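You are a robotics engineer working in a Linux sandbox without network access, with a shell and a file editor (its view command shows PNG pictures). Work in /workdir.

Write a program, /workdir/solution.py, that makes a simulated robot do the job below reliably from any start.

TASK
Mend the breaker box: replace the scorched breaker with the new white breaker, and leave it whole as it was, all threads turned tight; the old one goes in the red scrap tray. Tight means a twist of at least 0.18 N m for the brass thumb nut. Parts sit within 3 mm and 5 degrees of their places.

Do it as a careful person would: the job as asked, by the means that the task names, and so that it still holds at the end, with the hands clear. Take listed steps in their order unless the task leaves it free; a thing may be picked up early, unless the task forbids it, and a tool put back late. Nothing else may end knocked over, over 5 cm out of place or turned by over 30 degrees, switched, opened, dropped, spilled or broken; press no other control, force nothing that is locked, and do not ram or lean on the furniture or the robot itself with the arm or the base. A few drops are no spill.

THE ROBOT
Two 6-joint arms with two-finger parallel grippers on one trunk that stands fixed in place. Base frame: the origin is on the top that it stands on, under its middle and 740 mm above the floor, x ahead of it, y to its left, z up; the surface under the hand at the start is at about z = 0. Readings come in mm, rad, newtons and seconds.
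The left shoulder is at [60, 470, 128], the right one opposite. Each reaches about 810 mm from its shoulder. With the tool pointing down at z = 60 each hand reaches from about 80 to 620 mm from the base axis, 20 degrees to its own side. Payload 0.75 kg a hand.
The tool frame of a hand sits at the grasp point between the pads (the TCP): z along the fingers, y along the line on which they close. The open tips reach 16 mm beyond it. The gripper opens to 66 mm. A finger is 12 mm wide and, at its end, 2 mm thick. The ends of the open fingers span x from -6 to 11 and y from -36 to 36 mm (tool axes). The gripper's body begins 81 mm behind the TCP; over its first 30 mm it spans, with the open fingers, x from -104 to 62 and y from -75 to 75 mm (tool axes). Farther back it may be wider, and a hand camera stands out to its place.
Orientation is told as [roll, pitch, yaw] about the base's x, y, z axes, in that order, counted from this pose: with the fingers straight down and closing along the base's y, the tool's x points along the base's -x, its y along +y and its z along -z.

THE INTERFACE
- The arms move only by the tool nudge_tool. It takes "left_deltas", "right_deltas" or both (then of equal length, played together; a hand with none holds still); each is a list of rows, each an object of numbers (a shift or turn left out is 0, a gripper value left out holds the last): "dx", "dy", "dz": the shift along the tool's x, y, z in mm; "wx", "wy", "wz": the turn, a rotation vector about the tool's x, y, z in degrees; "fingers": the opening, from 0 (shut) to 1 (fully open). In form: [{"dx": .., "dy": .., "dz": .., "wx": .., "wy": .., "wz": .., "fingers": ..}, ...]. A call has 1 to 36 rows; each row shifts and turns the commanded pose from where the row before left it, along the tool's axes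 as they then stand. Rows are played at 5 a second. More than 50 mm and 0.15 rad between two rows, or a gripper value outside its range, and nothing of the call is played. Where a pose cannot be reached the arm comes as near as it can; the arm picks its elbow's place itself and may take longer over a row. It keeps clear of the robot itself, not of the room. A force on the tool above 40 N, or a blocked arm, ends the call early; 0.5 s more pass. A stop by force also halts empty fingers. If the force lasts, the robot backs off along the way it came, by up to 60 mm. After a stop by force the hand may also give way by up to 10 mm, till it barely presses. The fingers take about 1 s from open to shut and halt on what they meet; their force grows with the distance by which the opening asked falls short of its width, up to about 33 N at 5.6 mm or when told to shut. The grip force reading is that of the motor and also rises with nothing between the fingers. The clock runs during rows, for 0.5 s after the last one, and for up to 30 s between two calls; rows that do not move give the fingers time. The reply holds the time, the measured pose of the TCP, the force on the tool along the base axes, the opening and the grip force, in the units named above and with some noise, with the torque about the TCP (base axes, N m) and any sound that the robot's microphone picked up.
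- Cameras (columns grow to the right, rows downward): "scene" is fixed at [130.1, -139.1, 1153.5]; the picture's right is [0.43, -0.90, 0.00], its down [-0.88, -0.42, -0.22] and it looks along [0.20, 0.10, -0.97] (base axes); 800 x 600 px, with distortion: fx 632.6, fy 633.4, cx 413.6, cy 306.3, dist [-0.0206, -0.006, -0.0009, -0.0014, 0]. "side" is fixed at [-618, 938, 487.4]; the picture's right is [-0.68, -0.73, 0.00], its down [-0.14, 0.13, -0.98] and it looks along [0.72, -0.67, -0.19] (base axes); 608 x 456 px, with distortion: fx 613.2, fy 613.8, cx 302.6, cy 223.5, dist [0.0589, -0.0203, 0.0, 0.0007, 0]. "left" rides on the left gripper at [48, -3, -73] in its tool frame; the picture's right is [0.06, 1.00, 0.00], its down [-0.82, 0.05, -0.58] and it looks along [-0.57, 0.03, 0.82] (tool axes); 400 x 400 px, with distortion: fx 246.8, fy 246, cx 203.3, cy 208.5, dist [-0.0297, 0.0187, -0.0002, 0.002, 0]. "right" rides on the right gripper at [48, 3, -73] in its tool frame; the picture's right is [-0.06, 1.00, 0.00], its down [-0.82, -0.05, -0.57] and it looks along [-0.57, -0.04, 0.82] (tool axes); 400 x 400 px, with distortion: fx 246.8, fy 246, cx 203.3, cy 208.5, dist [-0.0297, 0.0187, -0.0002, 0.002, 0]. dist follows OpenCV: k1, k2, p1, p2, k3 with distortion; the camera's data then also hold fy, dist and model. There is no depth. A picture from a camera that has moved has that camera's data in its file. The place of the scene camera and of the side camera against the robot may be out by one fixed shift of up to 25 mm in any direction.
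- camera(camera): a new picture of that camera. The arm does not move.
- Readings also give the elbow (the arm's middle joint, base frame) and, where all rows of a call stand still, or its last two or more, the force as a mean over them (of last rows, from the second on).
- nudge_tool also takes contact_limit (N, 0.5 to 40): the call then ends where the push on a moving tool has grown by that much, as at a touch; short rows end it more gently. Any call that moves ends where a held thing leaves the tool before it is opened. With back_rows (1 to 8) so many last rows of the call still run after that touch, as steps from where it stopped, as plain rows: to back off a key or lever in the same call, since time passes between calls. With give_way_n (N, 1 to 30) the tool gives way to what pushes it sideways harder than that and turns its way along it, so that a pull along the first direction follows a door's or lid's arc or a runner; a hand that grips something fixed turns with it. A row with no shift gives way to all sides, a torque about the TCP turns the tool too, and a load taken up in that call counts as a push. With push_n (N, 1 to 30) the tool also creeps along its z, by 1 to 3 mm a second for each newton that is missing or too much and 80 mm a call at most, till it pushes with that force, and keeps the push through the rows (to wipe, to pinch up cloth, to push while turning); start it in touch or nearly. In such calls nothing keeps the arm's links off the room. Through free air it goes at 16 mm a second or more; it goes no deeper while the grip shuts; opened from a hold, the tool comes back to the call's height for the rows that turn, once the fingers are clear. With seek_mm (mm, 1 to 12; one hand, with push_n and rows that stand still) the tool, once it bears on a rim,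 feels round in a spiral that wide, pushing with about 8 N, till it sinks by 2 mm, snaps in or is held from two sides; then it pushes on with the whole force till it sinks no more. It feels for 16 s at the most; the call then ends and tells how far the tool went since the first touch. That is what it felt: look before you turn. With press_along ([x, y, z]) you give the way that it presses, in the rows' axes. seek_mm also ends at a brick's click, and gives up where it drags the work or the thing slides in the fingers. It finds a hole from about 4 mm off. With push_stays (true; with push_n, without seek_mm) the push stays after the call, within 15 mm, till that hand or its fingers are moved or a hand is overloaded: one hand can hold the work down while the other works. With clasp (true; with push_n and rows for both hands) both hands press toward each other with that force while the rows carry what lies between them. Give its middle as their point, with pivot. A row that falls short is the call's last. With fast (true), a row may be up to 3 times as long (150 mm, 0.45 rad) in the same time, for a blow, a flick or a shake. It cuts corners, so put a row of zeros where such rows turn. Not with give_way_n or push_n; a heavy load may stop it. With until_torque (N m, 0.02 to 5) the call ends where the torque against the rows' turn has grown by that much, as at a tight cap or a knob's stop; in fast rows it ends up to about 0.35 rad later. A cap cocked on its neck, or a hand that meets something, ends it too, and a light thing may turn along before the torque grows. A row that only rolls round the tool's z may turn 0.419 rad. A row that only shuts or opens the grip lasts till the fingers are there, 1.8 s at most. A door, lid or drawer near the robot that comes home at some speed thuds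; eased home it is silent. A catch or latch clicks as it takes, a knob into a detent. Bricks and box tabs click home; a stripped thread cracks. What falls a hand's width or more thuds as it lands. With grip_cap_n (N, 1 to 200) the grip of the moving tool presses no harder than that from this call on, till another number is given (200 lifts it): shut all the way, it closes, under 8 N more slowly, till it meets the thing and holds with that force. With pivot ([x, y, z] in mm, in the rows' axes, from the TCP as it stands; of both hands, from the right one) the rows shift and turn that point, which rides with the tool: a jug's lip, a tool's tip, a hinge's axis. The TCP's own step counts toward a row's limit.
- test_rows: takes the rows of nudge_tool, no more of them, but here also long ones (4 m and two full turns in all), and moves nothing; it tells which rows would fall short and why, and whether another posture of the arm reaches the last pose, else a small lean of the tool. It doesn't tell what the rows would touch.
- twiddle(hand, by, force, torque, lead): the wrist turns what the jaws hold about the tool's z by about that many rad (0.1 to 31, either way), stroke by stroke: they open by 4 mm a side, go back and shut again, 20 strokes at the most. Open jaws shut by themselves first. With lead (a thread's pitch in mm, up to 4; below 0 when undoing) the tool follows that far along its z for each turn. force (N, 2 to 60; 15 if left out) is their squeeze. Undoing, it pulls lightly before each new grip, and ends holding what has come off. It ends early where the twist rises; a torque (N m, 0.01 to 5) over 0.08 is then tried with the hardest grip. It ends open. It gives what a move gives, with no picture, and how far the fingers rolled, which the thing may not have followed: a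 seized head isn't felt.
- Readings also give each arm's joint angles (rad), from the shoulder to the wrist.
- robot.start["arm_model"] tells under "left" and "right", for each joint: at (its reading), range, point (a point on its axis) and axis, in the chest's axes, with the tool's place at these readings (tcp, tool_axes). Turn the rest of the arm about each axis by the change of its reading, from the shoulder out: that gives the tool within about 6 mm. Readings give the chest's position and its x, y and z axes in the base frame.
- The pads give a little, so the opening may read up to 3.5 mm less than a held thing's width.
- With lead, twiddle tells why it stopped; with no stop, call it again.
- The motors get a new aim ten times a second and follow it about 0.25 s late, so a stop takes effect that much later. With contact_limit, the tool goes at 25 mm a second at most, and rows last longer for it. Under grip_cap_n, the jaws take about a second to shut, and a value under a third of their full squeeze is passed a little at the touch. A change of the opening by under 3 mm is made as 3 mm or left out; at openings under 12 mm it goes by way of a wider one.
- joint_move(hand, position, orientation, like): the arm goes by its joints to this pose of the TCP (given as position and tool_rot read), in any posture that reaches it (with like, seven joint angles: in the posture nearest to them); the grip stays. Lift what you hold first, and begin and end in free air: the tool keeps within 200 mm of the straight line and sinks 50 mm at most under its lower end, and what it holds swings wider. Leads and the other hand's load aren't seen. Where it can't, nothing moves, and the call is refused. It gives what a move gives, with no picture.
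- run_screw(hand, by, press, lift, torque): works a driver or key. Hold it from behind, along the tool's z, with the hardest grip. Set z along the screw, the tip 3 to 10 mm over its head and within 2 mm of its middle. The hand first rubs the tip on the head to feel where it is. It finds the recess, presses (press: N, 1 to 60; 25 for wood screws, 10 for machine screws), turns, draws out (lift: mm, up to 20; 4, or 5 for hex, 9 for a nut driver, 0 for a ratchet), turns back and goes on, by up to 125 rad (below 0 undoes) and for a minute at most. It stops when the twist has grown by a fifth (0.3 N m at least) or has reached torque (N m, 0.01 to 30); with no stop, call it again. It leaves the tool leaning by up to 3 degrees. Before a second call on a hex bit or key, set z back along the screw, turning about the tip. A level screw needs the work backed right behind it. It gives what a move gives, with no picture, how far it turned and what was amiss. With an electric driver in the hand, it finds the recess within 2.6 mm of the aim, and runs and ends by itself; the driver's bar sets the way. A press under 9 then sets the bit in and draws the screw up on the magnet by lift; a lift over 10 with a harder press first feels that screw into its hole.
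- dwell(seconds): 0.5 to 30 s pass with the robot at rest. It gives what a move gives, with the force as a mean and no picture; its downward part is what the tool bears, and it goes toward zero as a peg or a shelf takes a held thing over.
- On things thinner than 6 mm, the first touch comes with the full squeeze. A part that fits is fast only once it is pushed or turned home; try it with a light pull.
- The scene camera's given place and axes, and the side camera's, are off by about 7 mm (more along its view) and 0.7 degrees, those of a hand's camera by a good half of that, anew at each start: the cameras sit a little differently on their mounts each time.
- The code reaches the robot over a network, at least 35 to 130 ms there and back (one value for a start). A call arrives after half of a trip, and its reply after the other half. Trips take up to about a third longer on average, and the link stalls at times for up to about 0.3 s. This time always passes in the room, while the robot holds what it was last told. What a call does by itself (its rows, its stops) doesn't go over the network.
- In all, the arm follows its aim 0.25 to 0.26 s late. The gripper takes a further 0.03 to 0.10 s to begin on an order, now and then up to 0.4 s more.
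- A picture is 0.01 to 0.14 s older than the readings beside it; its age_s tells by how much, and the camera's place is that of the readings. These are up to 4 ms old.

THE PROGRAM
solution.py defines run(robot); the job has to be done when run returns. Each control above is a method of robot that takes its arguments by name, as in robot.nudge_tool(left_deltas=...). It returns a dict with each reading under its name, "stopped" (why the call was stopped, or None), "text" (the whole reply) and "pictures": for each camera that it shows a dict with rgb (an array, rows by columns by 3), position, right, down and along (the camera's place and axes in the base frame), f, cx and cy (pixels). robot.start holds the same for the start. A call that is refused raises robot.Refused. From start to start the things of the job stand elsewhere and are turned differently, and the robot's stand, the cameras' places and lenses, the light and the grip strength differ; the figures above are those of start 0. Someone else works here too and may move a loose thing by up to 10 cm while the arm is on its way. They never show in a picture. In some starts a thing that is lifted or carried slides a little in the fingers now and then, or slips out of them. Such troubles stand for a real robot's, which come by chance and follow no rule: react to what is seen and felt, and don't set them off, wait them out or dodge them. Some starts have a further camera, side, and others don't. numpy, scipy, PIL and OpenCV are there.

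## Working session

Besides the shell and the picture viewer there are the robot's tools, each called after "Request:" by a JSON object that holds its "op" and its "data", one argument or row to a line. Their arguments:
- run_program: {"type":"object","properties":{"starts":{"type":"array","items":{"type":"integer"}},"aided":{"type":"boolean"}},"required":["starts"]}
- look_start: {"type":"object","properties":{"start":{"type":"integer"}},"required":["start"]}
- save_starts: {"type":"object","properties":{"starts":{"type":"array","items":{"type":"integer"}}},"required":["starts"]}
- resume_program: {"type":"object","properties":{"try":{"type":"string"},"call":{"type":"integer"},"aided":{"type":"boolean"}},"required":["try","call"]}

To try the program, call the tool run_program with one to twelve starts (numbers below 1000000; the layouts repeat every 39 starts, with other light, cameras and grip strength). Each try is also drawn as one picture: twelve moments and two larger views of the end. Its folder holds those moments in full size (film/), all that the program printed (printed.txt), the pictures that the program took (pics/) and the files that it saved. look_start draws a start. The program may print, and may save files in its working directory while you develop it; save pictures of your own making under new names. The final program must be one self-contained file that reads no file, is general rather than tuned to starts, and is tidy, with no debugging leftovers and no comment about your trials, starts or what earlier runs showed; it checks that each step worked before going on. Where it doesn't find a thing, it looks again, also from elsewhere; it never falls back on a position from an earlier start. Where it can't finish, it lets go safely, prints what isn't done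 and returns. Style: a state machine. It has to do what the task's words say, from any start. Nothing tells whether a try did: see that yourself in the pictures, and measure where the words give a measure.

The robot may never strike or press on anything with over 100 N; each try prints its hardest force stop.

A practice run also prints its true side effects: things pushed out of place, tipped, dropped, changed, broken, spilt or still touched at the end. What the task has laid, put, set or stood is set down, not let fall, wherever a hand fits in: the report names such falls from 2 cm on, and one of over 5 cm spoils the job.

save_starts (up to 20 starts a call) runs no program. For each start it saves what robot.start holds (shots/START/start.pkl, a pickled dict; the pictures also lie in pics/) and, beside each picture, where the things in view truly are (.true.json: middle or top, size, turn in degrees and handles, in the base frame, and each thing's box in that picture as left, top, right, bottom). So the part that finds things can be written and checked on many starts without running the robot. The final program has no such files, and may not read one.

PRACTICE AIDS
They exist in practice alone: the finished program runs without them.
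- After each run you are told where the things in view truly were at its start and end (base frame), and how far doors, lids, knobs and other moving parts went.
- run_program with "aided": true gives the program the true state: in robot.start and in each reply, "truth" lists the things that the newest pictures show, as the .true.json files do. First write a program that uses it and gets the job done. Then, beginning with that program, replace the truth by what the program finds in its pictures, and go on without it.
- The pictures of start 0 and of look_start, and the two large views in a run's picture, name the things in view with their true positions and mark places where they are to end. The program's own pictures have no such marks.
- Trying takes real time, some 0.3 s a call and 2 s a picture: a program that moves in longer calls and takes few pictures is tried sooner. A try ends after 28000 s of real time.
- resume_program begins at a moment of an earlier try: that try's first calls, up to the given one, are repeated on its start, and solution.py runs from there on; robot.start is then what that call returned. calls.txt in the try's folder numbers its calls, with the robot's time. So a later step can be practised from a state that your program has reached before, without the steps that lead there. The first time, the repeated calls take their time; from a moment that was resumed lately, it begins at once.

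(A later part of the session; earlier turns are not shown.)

View /workdir/tmp/a.png

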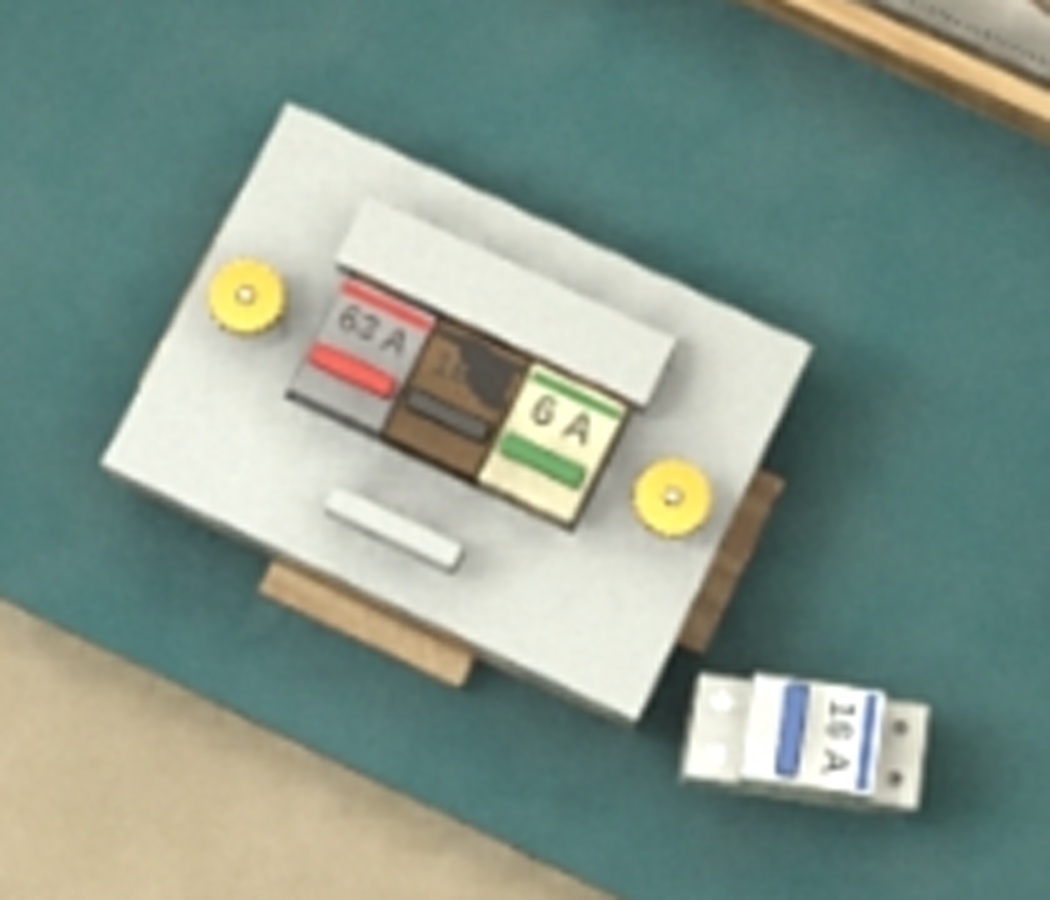

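```bash
cd /workdir; python3 -c "
import cv2,numpy as np,json,pickle
for s in range(40):
    d=pickle.load(open(f'shots/{s}/start.pkl','rb'))
    p=d['pictures']['scene'];q=d['pictures']['side']
    print(s,p['position'],p['along'],round(p['f']),'| side',q['position'],round(q['f']),'|',d['left_position'],d['right_position'],d['chest position'],d['arm_model']['left']['point'][0],d['arm_model']['right']['point'][0], d['pictures']['right']['f'],d['pictures']['right']['rgb'].shape)
ims=[cv2.resize(cv2.imread(f'/workdir/shots/{s}/pics/000_side.png'),(533,400),interpolation=cv2.INTER_AREA) for s in range(1,10)]
cv2.imwrite(f'/workdir/tmp/a.png',np.vstack([np.hstack(ims[i*3:i*3+3]) for i in range(3)]))
"
```

```text
0 [ 130.1 -139.1 1153.5] [ 0.2013  0.0955 -0.9749] 633 | side [-618.   938.   487.4] 613 | [396.9, 469.1, 271.5] [410.3, -405.0, 277.4] [0.1, 0.0, 128.0] [60.0, 470.0, -48.0] [60.0, -470.0, -48.0] 246.8 (400, 400, 3)
1 [-166.3 -185.6 1251.9] [ 0.4086 -0.014  -0.9126] 805 | side [-277.6  338.   317.6] 613 | [287.3, 23.4, 234.6] [350.6, -372.1, 237.0] [-0.0, 0.1, 128.0] [60.0, 470.0, -48.0] [60.0, -470.0, -48.0] 246.8 (400, 400, 3)
2 [ 406.4 -129.8  990.7] [-0.0953 -0.1027 -0.9901] 730 | side [-195.5  349.7  497.9] 613 | [285.9, 39.2, 263.2] [302.9, -289.0, 346.3] [0.1, 0.0, 127.9] [60.0, 470.0, -48.0] [60.0, -470.0, -48.0] 246.8 (400, 400, 3)
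3 [ 99.8 -16.4 952.2] [ 0.2339 -0.2607 -0.9366] 665 | side [-151.7  422.9  409.8] 613 | [349.4, 48.4, 234.3] [375.3, -313.2, 236.3] [0.1, 0.1, 128.2] [60.0, 470.0, -48.0] [60.0, -470.0, -48.0] 246.8 (400, 400, 3)
4 [ 109.8 -218.4  977.9] [ 2.284e-01  9.000e-04 -9.736e-01] 805 | side [-159.9  437.6  334.4] 613 | [288.0, 3.7, 236.7] [336.9, -247.7, 268.5] [-0.1, 0.2, 127.9] [60.0, 470.0, -48.0] [60.0, -470.0, -48.0] 246.8 (400, 400, 3)
5 [ -35.7 -223.6 1300.7] [ 0.296   0.0217 -0.9549] 805 | side [260.8 559.8 438.9] 613 | [288.2, 14.9, 234.0] [415.8, -421.4, 268.5] [-0.1, -0.0, 128.1] [60.0, 470.0, -48.0] [60.0, -470.0, -48.0] 246.8 (400, 400, 3)
6 [-110.3   18.3 1447.4] [ 3.168e-01 -3.000e-04 -9.485e-01] 805 | side [-498.8  935.6  665.6] 613 | [396.0, 469.2, 259.4] [330.9, -255.3, 265.8] [-0.1, -0.2, 128.1] [60.0, 470.0, -48.0] [60.0, -470.0, -48.0] 246.8 (400, 400, 3)
7 [  44.2   28.3 1127.7] [ 0.2716  0.0154 -0.9623] 619 | side [-466.4 1043.3  428.4] 613 | [300.4, 470.2, 313.6] [281.1, -215.4, 317.6] [-0.1, -0.0, 128.0] [60.0, 470.0, -48.0] [60.0, -470.0, -48.0] 246.8 (400, 400, 3)
8 [   6.3 -189.7  944.9] [ 0.3586  0.0045 -0.9335] 805 | side [-147.8  443.2  347.1] 613 | [288.7, 3.6, 235.9] [406.1, -404.8, 236.3] [-0.1, -0.1, 128.0] [60.0, 470.0, -48.0] [60.0, -470.0, -48.0] 246.8 (400, 400, 3)
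9 [ -54.5 -208.2 1447.4] [ 0.2814  0.1005 -0.9543] 805 | side [-180.8  796.7  463.2] 613 | [395.3, 469.5, 203.3] [307.5, -283.9, 339.3] [0.0, 0.0, 127.7] [60.0, 470.0, -48.0] [60.0, -470.0, -48.0] 246.8 (400, 400, 3)
10 [  53.9   20.1 1130.1] [ 0.2675  0.0215 -0.9633] 615 | side [-396.5  987.2  715.8] 613 | [396.4, 470.7, 305.3] [312.0, -279.3, 310.0] [0.0, -0.1, 127.9] [60.0, 470.0, -48.0] [60.0, -470.0, -48.0] 246.8 (400, 400, 3)
11 [  49.   126.5 1120.9] [ 0.2993 -0.0847 -0.9504] 666 | side [-190.4  777.9  490.8] 603 | [396.3, 469.6, 287.8] [358.2, -358.5, 293.6] [-0.2, -0.1, 127.9] [60.0, 470.0, -48.0] [60.0, -470.0, -48.0] 246.8 (400, 400, 3)
12 [ -57.8   66.2 1261.2] [ 0.3169 -0.2485 -0.9153] 805 | side [-73.1 489.9 356.3] 613 | [347.8, 61.6, 234.3] [283.7, -211.1, 299.0] [-0.0, 0.0, 127.9] [60.0, 470.0, -48.0] [60.0, -470.0, -48.0] 246.8 (400, 400, 3)
13 [ 369.4 -210.   998.3] [-0.0497 -0.0111 -0.9987] 719 | side [-176.6  286.5  616. ] 613 | [288.2, 14.8, 234.2] [329.6, -257.8, 282.8] [-0.1, 0.1, 127.9] [60.0, 470.0, -48.0] [60.0, -470.0, -48.0] 246.8 (400, 400, 3)
14 [  -5.  -203.2 1309.7] [ 0.2645 -0.0047 -0.9644] 805 | side [-155.3  415.4  423.9] 613 | [287.1, 30.1, 234.4] [300.0, -292.0, 322.2] [0.1, 0.1, 128.1] [60.0, 470.0, -48.0] [60.0, -470.0, -48.0] 246.8 (400, 400, 3)
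15 [  -1.8 -213.7 1310.6] [ 0.2622  0.0017 -0.965 ] 805 | side [-193.6  399.3  382.8] 613 | [287.2, 25.5, 234.2] [319.5, -269.7, 271.8] [0.1, 0.2, 127.9] [60.0, 470.0, -48.0] [60.0, -470.0, -48.0] 246.8 (400, 400, 3)
16 [ -94.6 -301.  1276.7] [ 0.3588  0.0662 -0.9311] 805 | side [ 93.8 559.1 330.2] 613 | [288.0, 15.2, 234.2] [333.6, -252.2, 236.1] [-0.3, 0.2, 128.0] [60.0, 470.0, -48.0] [60.0, -470.0, -48.0] 246.8 (400, 400, 3)
17 [ 64.5 -92.4 957.3] [ 0.2738 -0.0621 -0.9598] 805 | side [-207.3  382.4  399.7] 613 | [350.3, 40.6, 236.3] [400.4, -376.0, 270.4] [-0.0, 0.1, 128.3] [60.0, 470.0, -48.0] [60.0, -470.0, -48.0] 246.8 (400, 400, 3)
18 [  89.4 -144.4  970.3] [ 0.2572 -0.0625 -0.9643] 713 | side [-238.7  356.   393.1] 613 | [287.0, 26.9, 234.0] [277.0, -220.3, 305.2] [0.1, 0.2, 127.9] [60.0, 470.0, -48.0] [60.0, -470.0, -48.0] 246.8 (400, 400, 3)
19 [ 469.5   67.9 1149.6] [-0.1566 -0.2681 -0.9506] 805 | side [-261.7  785.6  345.1] 562 | [396.9, 469.4, 278.6] [313.9, -276.8, 284.0] [-0.1, -0.1, 128.2] [60.0, 470.0, -48.0] [60.0, -470.0, -48.0] 246.8 (400, 400, 3)
20 [ -41.6 -193.1  967.2] [ 0.3471 -0.0179 -0.9377] 773 | side [-225.8  408.9  459.2] 613 | [287.4, 18.0, 233.9] [380.9, -437.7, 303.5] [-0.1, -0.0, 128.0] [60.0, 470.0, -48.0] [60.0, -470.0, -48.0] 246.8 (400, 400, 3)
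21 [  88.9 -426.   940.3] [ 0.2974  0.2844 -0.9114] 750 | side [-156.6  415.9  419.4] 613 | [351.0, 39.9, 230.0] [405.0, -337.4, 258.4] [-0.2, 0.2, 128.0] [60.0, 470.0, -48.0] [60.0, -470.0, -48.0] 246.8 (400, 400, 3)
22 [  -8.9 -376.7 1302.4] [ 0.2745  0.129  -0.9529] 805 | side [-171.9  413.7  427.1] 613 | [288.3, 7.6, 235.0] [322.3, -266.1, 259.6] [0.3, -0.1, 128.0] [60.0, 470.0, -48.0] [60.0, -470.0, -48.0] 246.8 (400, 400, 3)
23 [-133.3  -73.4 1271. ] [ 0.3811 -0.1037 -0.9187] 805 | side [-294.3  747.1  512.8] 613 | [286.4, 31.5, 234.2] [284.0, -308.0, 359.6] [0.0, -0.1, 127.8] [60.0, 470.0, -48.0] [60.0, -470.0, -48.0] 246.8 (400, 400, 3)
24 [ 478.7 -203.6  981.4] [-0.2032 -0.0519 -0.9778] 779 | side [-423.5  633.2  515.4] 613 | [288.3, 7.7, 234.2] [307.5, -284.2, 309.4] [-0.0, 0.1, 128.1] [60.0, 470.0, -48.0] [60.0, -470.0, -48.0] 246.8 (400, 400, 3)
25 [  13.6 -325.5 1308.2] [ 0.2615  0.0853 -0.9614] 805 | side [236.3 560.7 430.5] 613 | [287.7, 7.1, 234.5] [329.4, -256.9, 236.7] [0.1, -0.1, 128.0] [60.0, 470.0, -48.0] [60.0, -470.0, -48.0] 246.8 (400, 400, 3)
26 [  76.3 -263.2  966.8] [ 0.2895  0.058  -0.9554] 805 | side [230.  549.2 463.9] 613 | [284.6, 47.0, 267.4] [270.4, -228.8, 308.1] [0.0, -0.0, 127.8] [60.0, 470.0, -48.0] [60.0, -470.0, -48.0] 246.8 (400, 400, 3)
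27 [-3.3700e+01 -4.0000e-01  1.1227e+03] [ 0.3075  0.0044 -0.9515] 703 | side [-293.4  757.5  428.3] 557 | [395.5, 470.5, 203.0] [285.3, -306.6, 348.7] [0.0, -0.0, 128.0] [60.0, 470.0, -48.0] [60.0, -470.0, -48.0] 246.8 (400, 400, 3)
28 [  56.1 -259.9 1109.5] [ 0.2358  0.0281 -0.9714] 805 | side [194.  943.7 426.7] 613 | [396.4, 470.0, 285.2] [326.9, -260.6, 290.5] [-0.1, -0.1, 128.0] [60.0, 470.0, -48.0] [60.0, -470.0, -48.0] 246.8 (400, 400, 3)
29 [  -2.5 -115.7  940.4] [ 0.376  -0.0727 -0.9238] 778 | side [264.9 574.5 397.4] 613 | [287.6, 22.8, 234.3] [343.3, -238.2, 236.1] [0.0, 0.1, 128.2] [60.0, 470.0, -48.0] [60.0, -470.0, -48.0] 246.8 (400, 400, 3)
30 [-80.1 -24.  623. ] [ 0.4811 -0.1439 -0.8648] 353 | side [-76.9 472.8 403. ] 613 | [287.5, 26.8, 234.5] [357.3, -287.4, 236.3] [0.1, 0.1, 128.0] [60.0, 470.0, -48.0] [60.0, -470.0, -48.0] 246.8 (400, 400, 3)
31 [  85.8 -307.   964.9] [ 0.2938  0.1214 -0.9481] 805 | side [-454.5  590.5  551.3] 613 | [287.2, 19.4, 234.6] [390.8, -363.0, 236.4] [-0.1, 0.0, 127.9] [60.0, 470.0, -48.0] [60.0, -470.0, -48.0] 246.8 (400, 400, 3)
32 [ -82.  -378.3 1271.6] [ 0.3602  0.1414 -0.9221] 805 | side [-154.7  411.   436.7] 613 | [288.0, 19.6, 234.1] [361.7, -292.0, 236.5] [-0.1, -0.1, 128.1] [60.0, 470.0, -48.0] [60.0, -470.0, -48.0] 246.8 (400, 400, 3)
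33 [ -36.3  186.8 1122.8] [ 0.4006 -0.1557 -0.9029] 740 | side [158.5 950.  386.4] 613 | [395.3, 469.8, 203.3] [264.6, -324.9, 363.4] [-0.0, 0.1, 128.1] [60.0, 470.0, -48.0] [60.0, -470.0, -48.0] 246.8 (400, 400, 3)
34 [-68.8 -29.3 635.6] [ 0.5883 -0.1887 -0.7863] 421 | side [268.3 539.9 496. ] 613 | [287.8, 14.1, 234.1] [326.5, -261.1, 256.9] [-0.1, -0.2, 128.2] [60.0, 470.0, -48.0] [60.0, -470.0, -48.0] 246.8 (400, 400, 3)
35 [ 131.2 -170.4  982.2] [ 0.2023 -0.0309 -0.9788] 727 | side [-129.2  393.1  516.8] 613 | [287.0, 26.6, 234.3] [314.0, -276.6, 280.5] [-0.0, -0.1, 128.0] [60.0, 470.0, -48.0] [60.0, -470.0, -48.0] 246.8 (400, 400, 3)
36 [  90.5   90.  1144.1] [ 0.2635 -0.0623 -0.9626] 671 | side [-242.9  720.9  574.4] 551 | [396.1, 470.6, 264.8] [388.4, -449.7, 270.9] [-0.2, -0.2, 128.2] [60.0, 470.0, -48.0] [60.0, -470.0, -48.0] 246.8 (400, 400, 3)
37 [ -51.2 -333.  1288.4] [ 0.3273  0.0964 -0.94  ] 805 | side [-120.5  410.1  495. ] 613 | [286.6, 33.1, 270.2] [318.7, -270.8, 287.0] [-0.1, 0.0, 128.1] [60.0, 470.0, -48.0] [60.0, -470.0, -48.0] 246.8 (400, 400, 3)
38 [  50.7 -134.5  957.8] [ 0.3055 -0.076  -0.9492] 730 | side [-159.4  434.1  351.1] 613 | [287.9, 10.1, 233.9] [296.5, -295.4, 275.0] [-0.1, -0.1, 128.0] [60.0, 470.0, -48.0] [60.0, -470.0, -48.0] 246.8 (400, 400, 3)
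39 [  69.5 -222.   990.2] [ 0.2375  0.0027 -0.9714] 760 | side [-133.3  468.6  418.3] 613 | [287.4, 20.7, 234.1] [285.3, -306.3, 346.6] [-0.1, 0.2, 128.0] [60.0, 470.0, -48.0] [60.0, -470.0, -48.0] 246.8 (400, 400, 3)
```

View /workdir/tmp/a.png

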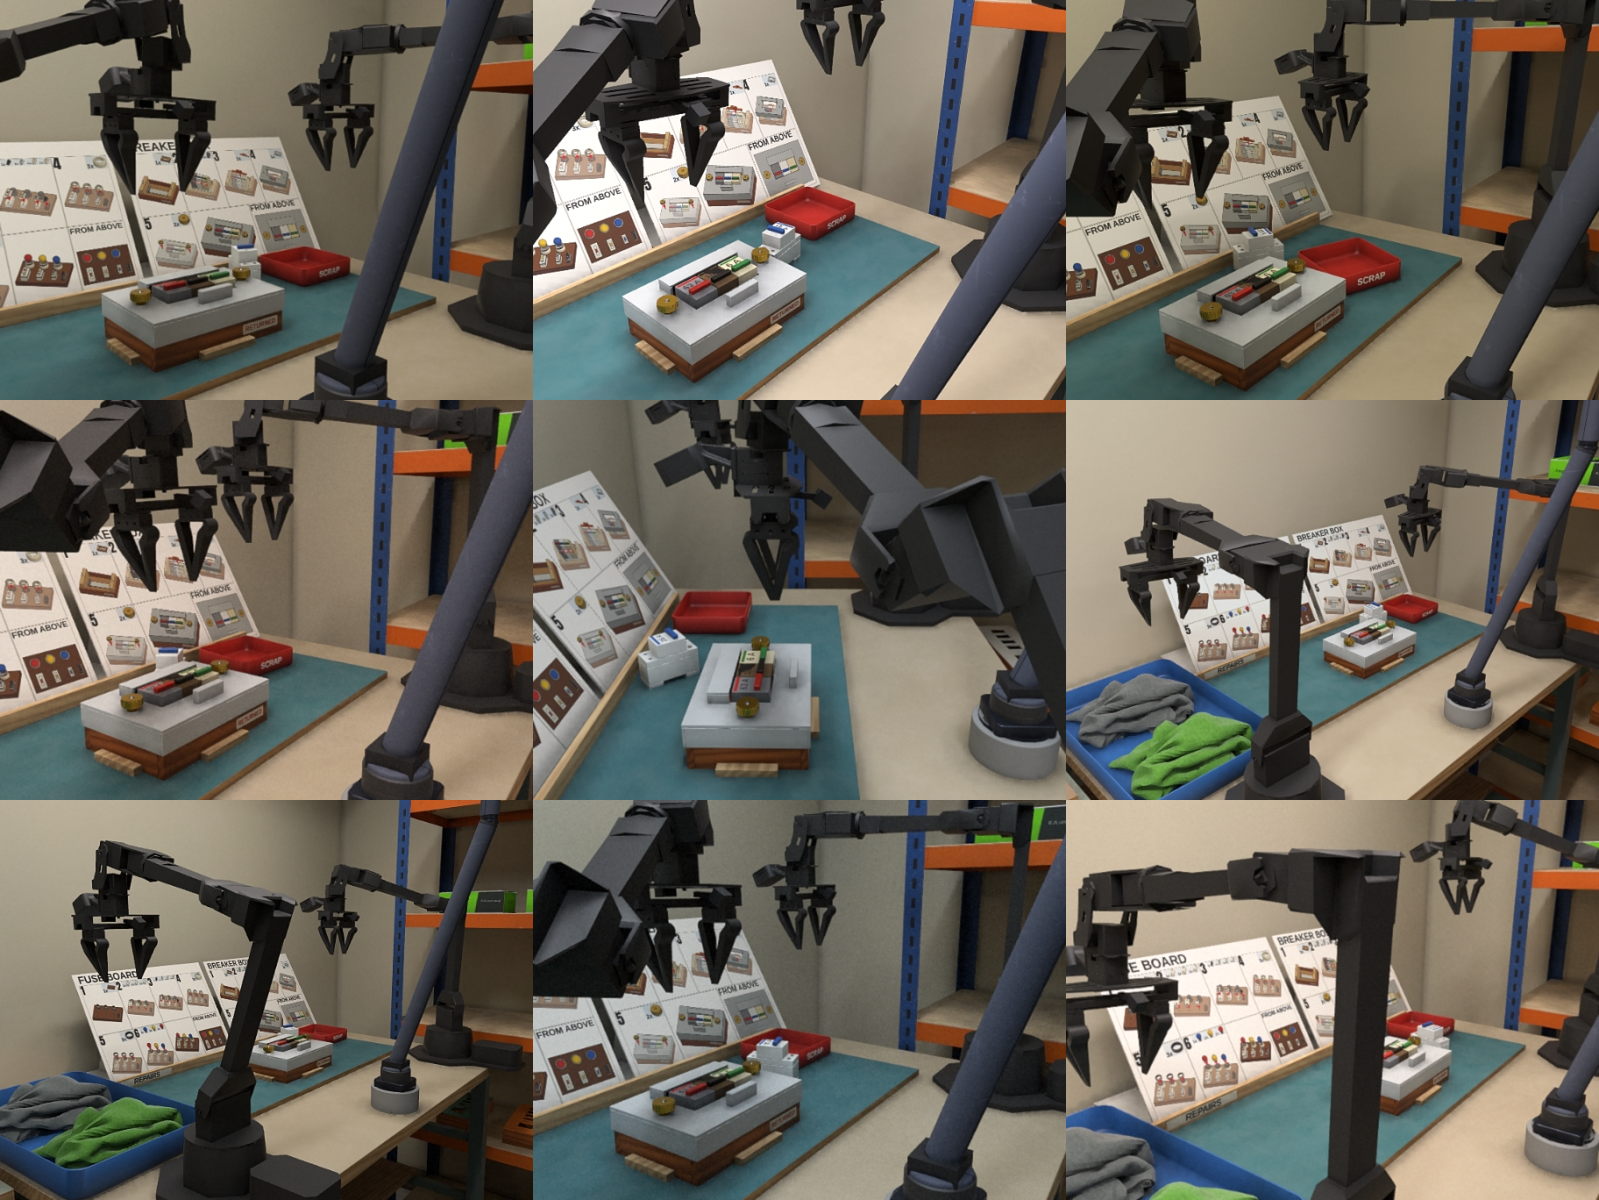

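```bash
mkdir -p /workdir/dev && cd /workdir && cat > dev/lib0.py <<'EOF'
import math, json, pickle
import numpy as np, cv2
from scipy.spatial.transform import Rotation as Rot
R0 = np.diag([-1.0, 1.0, -1.0])
def rpy2R(r): return Rot.from_euler('xyz', r).as_matrix() @ R0
def R2rpy(R): return Rot.from_matrix(R @ R0).as_euler('xyz')
def D(*a): return rpy2R(np.radians(a))
np.set_printoptions(precision=2, suppress=True, linewidth=200)
class Arm:
    def __init__(s, robot, side):
        s.r, s.side = robot, side
        s.take(robot.start); s.cp, s.cR = s.p.copy(), s.R.copy(); s.n=0
    def take(s, rep):
        s.rep = rep
        s.p = np.array(rep[s.side+'_position'], float); s.R = rpy2R(rep[s.side+'_tool_rot'])
        s.f = np.array(rep[s.side+'_contact_force']); s.t=np.array(rep[s.side+'_wrist_torque'])
        s.w = rep[s.side+'_grip_width']; s.g = rep[s.side+'_grip_force']
    def show(s, tag=''):
        print(tag, 't', s.rep['time_s'], s.side, 'p', s.p, 'rpy', np.degrees(R2rpy(s.R)), 'p-cmd', s.p-s.cp, 'r-cmd', np.degrees(Rot.from_matrix(s.R@s.cR.T).as_rotvec()), 'f', s.f, 'tq', s.t, 'w', s.w, 'g', s.g, 'stop', s.rep['stopped'])
    def rows(s, p, R, step=30, astep=7, fingers=None):
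        p = np.array(p, float)
        rv = Rot.from_matrix(s.cR.T @ R).as_rotvec()
        n = max(1, math.ceil(np.linalg.norm(p-s.cp)/step), math.ceil(np.degrees(np.linalg.norm(rv))/astep))
        out=[]; Rk=s.cR; dp=(p-s.cp)/n
        for i in range(n):
            d = Rk.T@dp; w=np.degrees(rv)/n
            row=dict(dx=d[0],dy=d[1],dz=d[2],wx=w[0],wy=w[1],wz=w[2]); row={k:float(v) for k,v in row.items()}
            if fingers is not None: row['fingers']=fingers
            out.append(row); Rk=Rk@Rot.from_rotvec(rv/n).as_matrix()
        return out
    def go(s, p, R=None, step=30, astep=7, fingers=None, still=1, **kw):
        R = s.cR if R is None else R
        rows = s.rows(p,R,step,astep,fingers)+[{'dx':0.0}]*still
        while rows:
            rep = s.r.nudge_tool(**{s.side+'_deltas':rows[:36]}, **kw); rows=rows[36:]
        s.cp, s.cR = np.array(p,float), R
        s.take(rep); return rep
    def raw(s, rows, **kw):
        rep = s.r.nudge_tool(**{s.side+'_deltas':rows}, **kw); s.take(rep); return rep
    def pic(s, name=None):
        rep = s.r.camera(camera=name or s.side)
        return rep
EOF
cat > dev/e1.py <<'EOF'
def run(robot):
    A = Arm(robot,'right'); A.show('start')
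    rep=A.go([430,-320,260], D(0,-19,0)); A.show('a'); print(rep['text']); print(rep.keys(), rep['pictures'].keys())
    r=A.pic(); print(r['text']); print(r.keys())
    for p in ([560,-420,270],[560,-320,270],[560,-200,270],[500,-420,170],[500,-320,170],[500,-200,170]):
        A.go(p); A.show('leaf'); A.pic()
    A.go([400,-200,260],D(0,0,0))
    for p,R in (([400,-45,200],D(0,0,0)),([340,-45,170],D(0,0,0)),([318,-45,130],D(0,0,0)),([300,-45,170],D(0,25,0)),([318,-100,150],D(0,0,60)),([318,-60,150],D(0,0,90)),([318,-126,120],D(0,0,60))):
        A.go(p,R); A.show('box'); A.pic()
    A.go(A.cp,fingers=0.5,still=5); A.show(); A.pic()
    A.go(A.cp,fingers=0.0,still=5); A.show(); r=A.pic()
    print(r.get('truth'))
    A.go([350,-300,260],D(0,0,0),fingers=1)
EOF
cat dev/lib0.py dev/e1.py > solution.py
```

```text
(no output)
```

Request:
{"op": "run_program", "data": {
  "starts": [0],
  "aided": true
}}

```text
start 0: the program ran to its end; ended at 36 s after 34 calls; force stops 0; side effects: none; picture: runs/003_start0/film.png
truly, at the start (base frame, mm): grey breaker cover middle [318.0, -45.0, 67.0], turned -90.0 degrees; grey main switch middle [318.0, -9.0, 57.0], turned -90.0 degrees; new white breaker middle [267.0, -203.0, 49.0], turned -163.0 degrees; cream lighting breaker middle [318.0, -81.0, 57.0], turned -90.0 degrees; orange busbar middle [349.0, -45.0, 70.0], turned -90.0 degrees; brass thumb nut middle [318.0, 36.0, 81.0], turned -90.0 degrees; brass thumb nut middle [318.0, -126.0, 81.0], turned -90.0 degrees; scorched breaker middle [318.0, -45.0, 57.0], turned -90.0 degrees; red scrap tray inside top [428.0, -365.0, 16.0], turned -90.0 degrees; red scrap tray middle [428.0, -365.0, 30.0], turned -90.0 degrees; grey t-shirt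 middle [497.0, 507.0, 29.0], its own corners (two of the hem, then the upper outer ends) [[411.0, 506.0, 6.0], [495.0, 474.0, 18.0], [474.0, 606.0, 5.0], [481.0, 433.0, 5.0]], the middle of its top edge [563.0, 594.0, 7.0], 19% lying open; blue wash tub middle [404.0, 510.0, 25.0], turned -90.0 degrees; green t-shirt middle [277.0, 507.0, 29.0], its own corners (two of the hem, then the upper outer ends) [[191.0, 506.0, 6.0], [275.0, 474.0, 18.0], [254.0, 606.0, 5.0], [261.0, 433.0, 5.0]], the middle of its top edge [343.0, 594.0, 7.0], 19% lying open; breaker box leaflet middle [636.0, -320.0, 133.0], turned -90.0 degrees; wooden breaker case middle [318.0, -45.0, 51.0], turned -90.0 degrees
truly, at the end (base frame, mm): grey breaker cover middle [318.0, -45.0, 67.0], turned -90.0 degrees; grey main switch middle [318.0, -9.0, 57.0], turned -90.0 degrees; new white breaker middle [267.0, -203.0, 49.0], turned -163.0 degrees; cream lighting breaker middle [318.0, -81.0, 57.0], turned -90.0 degrees; orange busbar middle [349.0, -45.0, 70.0], turned -90.0 degrees; brass thumb nut middle [318.0, 36.0, 81.0], turned -90.0 degrees; brass thumb nut middle [318.0, -126.0, 81.0], turned -90.0 degrees; scorched breaker middle [318.0, -45.0, 57.0], turned -90.0 degrees; red scrap tray inside top [428.0, -365.0, 16.0], turned -90.0 degrees; red scrap tray middle [428.0, -365.0, 30.0], turned -90.0 degrees; grey t-shirt middle [497.0, 507.0, 29.0], its own corners (two of the hem, then the upper outer ends) [[411.0, 506.0, 6.0], [495.0, 474.0, 18.0], [474.0, 606.0, 5.0], [481.0, 433.0, 5.0]], the middle of its top edge [563.0, 594.0, 7.0], 19% lying open; blue wash tub middle [404.0, 510.0, 25.0], turned -90.0 degrees; green t-shirt middle [277.0, 507.0, 29.0], its own corners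 (two of the hem, then the upper outer ends) [[191.0, 506.0, 6.0], [275.0, 474.0, 18.0], [254.0, 606.0, 5.0], [261.0, 433.0, 5.0]], the middle of its top edge [343.0, 594.0, 7.0], 19% lying open; breaker box leaflet middle [636.0, -320.0, 133.0], turned -90.0 degrees; wooden breaker case middle [318.0, -45.0, 51.0], turned -90.0 degrees; teal kit board middle [358.0, -45.0, 19.0], turned -90.0 degrees
z': [43.0, 91.0]}, {'name': 'grey main switch', 'centre': [318.0, -9.0, 57.0], 'size': [35.0, 80.0, 73.0], 'yaw': -90.0, 'tilt': 0, 'foot_top_z': [20.0, 93.0]}, {'name': 'new white breaker', 'centre': [267.0, -203.0, 49.0], 'size': [35.0, 80.0, 73.0], 'yaw': -163.0, 'tilt': 0, 'foot_top_z': [12.0, 85.0]}, {'name': 'cream lighting breaker', 'centre': [318.0, -81.0, 57.0], 'size': [35.0, 80.0, 73.0], 'yaw': -90.0, 'tilt': 0, 'foot_top_z': [20.0, 93.0]}, {'name': 'orange busbar', 'centre': [349.0, -45.0, 70.0], 'size': [106.0, 13.0, 28.0], 'yaw': -90.0, 'tilt': 0, 'foot_top_z': [56.0, 84.0]}, {'name': 'brass thumb nut', 'centre': [318.0, 36.0, 81.0], 'size': [26.0, 25.0, 16.0], 'yaw': -90.0, 'tilt': 0, 'foot_top_z': [73.0, 89.0]}, {'name': 'brass thumb nut', 'centre': [318.0, -126.0, 81.0], 'size': [26.0, 25.0, 16.0], 'yaw': -90.0, 'tilt': 0, 'foot_top_z': [73.0, 89.0]}, {'name': 'scorched breaker', 'centre': [318.0, -45.0, 57.0], 'size': [35.0, 80.0, 73.0], 'yaw': -90.0, 'tilt': 0, 'foot_top_z': [20.0, 93.0]}, {'name': 'red scrap tray inside', 'top': [428.0, -365.0, 16.0], 'size': [120.0, 120.0], 'yaw': -90.0}, {'name': 'wooden breaker case', 'centre': [318.0, -45.0, 51.0], 'size': [200.0, 140.0, 78.0], 'yaw': -90.0, 'tilt': 0, 'foot_top_z': [12.0, 90.0]}, {'name': 'teal kit board', 'centre': [358.0, -45.0, 19.0], 'size': [800.0, 330.0, 38.0], 'yaw': -90.0, 'tilt': 0, 'foot_top_z':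 [0.0, 38.0]}, {'name': 'grey t-shirt', 'centre': [497.0, 507.0, 29.0], 'corners': [[407.0, 427.0, 16.0], [508.0, 396.0, 20.0], [602.0, 613.0, 8.0], [474.0, 632.0, 21.0]], 'top_z': 88.0, 'own_corners': [[411.0, 506.0, 6.0], [495.0, 474.0, 18.0], [474.0, 606.0, 5.0], [481.0, 433.0, 5.0]], 'lies_open': 0.19, 'neck': [563.0, 594.0, 7.0]}, {'name': 'red scrap tray', 'centre': [428.0, -365.0, 30.0], 'size': [130.0, 130.0, 35.0], 'yaw': -90.0, 'tilt': 0, 'foot_top_z': [12.0, 47.0]}, {'name': 'blue wash tub', 'centre': [404.0, 510.0, 25.0], 'size': [290.0, 450.0, 50.0], 'yaw': -90.0, 'tilt': 0, 'foot_top_z': [0.0, 50.0]}, {'name': 'green t-shirt', 'centre': [277.0, 507.0, 29.0], 'corners': [[187.0, 427.0, 16.0], [288.0, 396.0, 20.0], [382.0, 613.0, 8.0], [254.0, 631.0, 21.0]], 'top_z': 88.0, 'own_corners': [[191.0, 506.0, 6.0], [275.0, 474.0, 18.0], [254.0, 606.0, 5.0], [261.0, 433.0, 5.0]], 'lies_open': 0.19, 'neck': [343.0, 594.0, 7.0]}, {'name': 'breaker box leaflet', 'centre': [636.0, -320.0, 133.0], 'size': [420.0, 193.0, 265.0], 'yaw': -90.0, 'tilt': 0, 'foot_top_z': [0.0, 265.0]}]
```

```bash
cd /workdir; ls runs/003_start0 runs/003_start0/*/; cut -c1-400 runs/003_start0/printed.txt | head -100; head -20 runs/003_start0/calls.txt | cut -c1-200
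```

```text
runs/003_start0:
calls.txt
film
film.png
pics
printed.txt
solution.py

runs/003_start0/film/:
00_0s.png
01_5s.png
02_5s.png
03_11s.png
04_17s.png
05_17s.png
06_24s.png
07_24s.png
08_31s.png
09_36s.png
10_36s.png
11_36s.png

runs/003_start0/pics/:
000_left.json
000_left.png
000_right.json
000_right.png
000_scene.json
000_scene.png
000_side.json
000_side.png
002_right.json
002_right.png
004_right.json
004_right.png
007_right.json
007_right.png
009_right.json
009_right.png
011_right.json
011_right.png
014_right.json
014_right.png
016_right.json
016_right.png
020_right.json
020_right.png
022_right.json
022_right.png
024_right.json
024_right.png
026_right.json
026_right.png
029_right.json
029_right.png
031_right.json
031_right.png
033_right.json
033_right.png
036_right.json
036_right.png
038_right.json
038_right.png
start t 0.0 right p [ 410.3 -405.   277.4] rpy [-0.17  0.69  0.11] p-cmd [0. 0. 0.] r-cmd [0. 0. 0.] f [ 0.9  0.3 -0.7] tq [ 0.    0.05 -0.02] w 66.0 g 0.0 stop None
a t 1.4 right p [ 430.8 -318.6  256.5] rpy [ -0.29 -18.39   0.17] p-cmd [ 0.8  1.4 -3.5] r-cmd [-0.27  0.61  0.08] f [8.7 4.5 4.5] tq [0.01 0.26 0.05] w 66.0 g 0.0 stop None
time_s: 1.4
left_position: [396.9, 469.1, 271.4]
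left_tool_rot: [0.0, 0.012, 0.0]
left_contact_force: [3.0, 0.5, 2.5]
left_wrist_torque: [0.0, 0.27, 0.02]
left_grip_width: 66.0
left_grip_force: 0.0
left_joint angles: [0.002, -0.058, 0.0, 1.494, 0.0, 1.717, 0.002]
left_elbow: [101.8, 470.2, 430.8]
right_position: [430.8, -318.6, 256.5]
right_tool_rot: [-0.005, -0.321, 0.003]
right_contact_force: [8.7, 4.5, 4.5]
right_wrist_torque: [0.01, 0.26, 0.05]
right_grip_width: 66.0
right_grip_force: 0.0
right_joint angles: [0.459, -0.052, 0.0, 1.571, -0.148, 1.339, 0.469]
right_elbow: [99.0, -450.0, 431.0]
right joints allow a turn about the tool's z of: [2.443, -3.491]
chest position: [0.1, 0.0, 128.0]
chest axes: [[1.0, 0.0, 0.0], [0.0, 1.0, 0.0], [0.0, 0.0, 1.0]]
dict_keys(['stopped', 'text', 'time_s', 'left_position', 'left_tool_rot', 'left_contact_force', 'left_wrist_torque', 'left_grip_width', 'left_grip_force', 'left_joint angles', 'left_elbow', 'right_position', 'right_tool_rot', 'right_contact_force', 'right_wrist_torque', 'right_grip_width', 'right_grip_force', 'right_joint angles', 'right_elbow', "right joints allow a turn about the tool's z of", '
taken
dict_keys(['stopped', 'text', 'taken', 'truth', 'pictures'])
leaf t 3.5 right p [ 559.1 -421.1  269.6] rpy [  0.11 -18.91  -0.17] p-cmd [-0.9 -1.1 -0.4] r-cmd [ 0.11  0.09 -0.13] f [-10.9  -0.2  -6.6] tq [-0.07 -0.28 -0.04] w 66.0 g 0.1 stop None
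leaf t 5.2 right p [ 559.1 -319.3  270.1] rpy [  0.   -18.79   0.17] p-cmd [-0.9  0.7  0.1] r-cmd [-0.    0.21  0.17] f [-13.1  -4.5  -6.9] tq [ 0.13 -0.22  0.11] w 66.0 g 0.1 stop None
leaf t 6.8 right p [ 559.1 -208.8  266.9] rpy [ -0.4  -18.51   0.63] p-cmd [-0.9 -8.8 -3.1] r-cmd [-0.38  0.49  0.5 ] f [-7.3 -5.1 -2.8] tq [ 0.13 -0.11  0.09] w 66.0 g 0.1 stop None
leaf t 9.7 right p [ 499.9 -429.9  164.3] rpy [  0.   -17.99  -0.11] p-cmd [-0.1 -9.9 -5.7] r-cmd [ 0.    1.01 -0.11] f [11.   1.6  1.4] tq [-0.1   0.23 -0.06] w 66.0 g 0.1 stop None
leaf t 11.4 right p [ 497.5 -330.5  170.3] rpy [  0.   -18.91   0.23] p-cmd [ -2.5 -10.5   0.3] r-cmd [-0.    0.09  0.23] f [-8.8 -3.2 -3.7] tq [ 0.15 -0.19  0.03] w 66.0 g 0.1 stop None
leaf t 13.1 right p [ 497.5 -210.6  168.6] rpy [ -0.17 -18.91   0.29] p-cmd [ -2.5 -10.6  -1.4] r-cmd [-0.16  0.09  0.23] f [-9.5 -5.9 -3.6] tq [ 0.2  -0.17  0.05] w 66.0 g 0.1 stop None
box t 17.0 right p [399.4 -54.4 199. ] rpy [-0.69 -0.23  0.11] p-cmd [-0.6 -9.4 -1. ] r-cmd [-0.69 -0.23  0.11] f [ -9.7 -12.3  -6.1] tq [ 0.21 -0.14  0.06] w 66.0 g 0.2 stop None
box t 18.6 right p [340.5 -54.4 157.4] rpy [-1.95  0.4   0.06] p-cmd [  0.5  -9.4 -12.6] r-cmd [-1.95  0.4   0.06] f [10.9 15.1  4. ] tq [-0.24  0.14  0.02] w 66.0 g 0.1 stop None
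box t 19.9 right p [318.6 -55.7 118. ] rpy [-1.83  0.29  0.  ] p-cmd [  0.6 -10.7 -12. ] r-cmd [-1.83  0.29  0.  ] f [ 8.3 12.7  2.2] tq [-0.19  0.14 -0.01] w 66.0 g 0.1 stop None
box t 21.6 right p [300.3 -56.2 167.6] rpy [-0.63 24.41 -0.11] p-cmd [  0.3 -11.2  -2.4] r-cmd [-0.57 -0.59  0.15] f [ -9.9 -11.8  -3.6] tq [ 0.13 -0.24 -0.09] w 66.0 g 0.0 stop None
box t 24.5 right p [ 318.8 -109.6  140.1] rpy [-0.52  1.6  59.47] p-cmd [ 0.8 -9.6 -9.9] r-cmd [-1.65  0.36 -0.52] f [ 7.8 11.4  1.4] tq [-0.16  0.15 -0.06] w 66.0 g 0.0 stop None
box t 26.4 right p [317.7 -73.3 146.7] rpy [-0.29  0.69 89.61] p-cmd [ -0.3 -13.3  -3.3] r-cmd [-0.69 -0.28 -0.39] f [-4.6 -8.  -2.4] tq [-0.08  0.12 -0.02] w 66.0 g 0.1 stop None
box t 28.3 right p [ 317.9 -136.4  111. ] rpy [-0.52  1.09 60.39] p-cmd [ -0.1 -10.4  -9. ] r-cmd [-1.2   0.09  0.39] f [8.  8.9 0.4] tq [-0.18  0.15  0.03] w 66.0 g 0.0 stop None
 t 30.6 right p [ 317.8 -137.4  111.3] rpy [-0.63  1.32 59.99] p-cmd [ -0.2 -11.4  -8.7] r-cmd [-1.46  0.11 -0.  ] f [ 2.4  3.5 -3.1] tq [ 0.22 -0.08  0.03] w 32.9 g 0.0 stop None
 t 32.9 right p [ 317.5 -137.3  111.5] rpy [-0.52  1.2  59.99] p-cmd [ -0.5 -11.3  -8.5] r-cmd [-1.3   0.16 -0.01] f [ 4.4  5.9 -0.2] tq [-0.12 -0.06  0.  ] w 0.0 g 26.3 stop None
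[{'name': 'grey breaker cover', 'centre': [318.0, -45.0, 67.0], 'size': [204.0, 144.0, 48.0], 'yaw': -90.0, 'tilt': 0, 'foot_top_z': [43.0, 91.0]}, {'name': 'grey main switch', 'centre': [318.0, -9.0, 57.0], 'size': [35.0, 80.0, 73.0], 'yaw': -90.0, 'tilt': 0, 'foot_top_z': [20.0, 93.0]}, {'name': 'new white breaker', 'centre': [267.0, -203.0, 49.0], 'size': [35.0, 80.0, 73.0], 'yaw': -163.0, 'til
1 1.4 s nudge_tool
2 1.5 s camera
3 3.5 s nudge_tool
4 3.6 s camera
5 5.2 s nudge_tool
6 5.3 s camera
7 6.8 s nudge_tool
8 6.9 s camera
9 9.7 s nudge_tool
10 9.8 s camera
11 11.4 s nudge_tool
12 11.5 s camera
13 13.1 s nudge_tool
14 13.2 s camera
15 15.0 s nudge_tool
16 17.0 s nudge_tool
17 17.1 s camera
18 18.6 s nudge_tool
19 18.6 s camera
20 19.9 s nudge_tool
```

```bash
cd /workdir; cat > dev/mont.py <<'EOF'
import sys,cv2,numpy as np,glob,os
# usage: mont.py out cols scale files...
out,cols,sc=sys.argv[1],int(sys.argv[2]),float(sys.argv[3]); fs=sys.argv[4:]
ims=[]
for f in fs:
    im=cv2.imread(f)
    if im.shape[0]==400 and im.shape[1]==400 and not os.environ.get('NOROT'): im=cv2.rotate(im,cv2.ROTATE_180)
    im=cv2.resize(im,None,fx=sc,fy=sc,interpolation=cv2.INTER_CUBIC if sc>1 else cv2.INTER_AREA)
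    cv2.putText(im,os.path.basename(f)[:-4],(4,14),0,0.45,(0,255,255),1); ims.append(im)
h=max(i.shape[0] for i in ims); w=max(i.shape[1] for i in ims)
ims=[cv2.copyMakeBorder(i,0,h-i.shape[0],0,w-i.shape[1],0) for i in ims]
while len(ims)%cols: ims.append(np.zeros_like(ims[0]))
cv2.imwrite(out,np.vstack([np.hstack(ims[i:i+cols]) for i in range(0,len(ims),cols)]))
EOF
P=runs/003_start0/pics; python3 dev/mont.py tmp/a.png 3 1.5 $P/0{04,07,09,11,14,16}_right.png;  python3 dev/mont.py tmp/b.png 3 1.3 $P/0{20,22,24,26,29,31,33,36,38}_right.png
```

```text
(no output)
```

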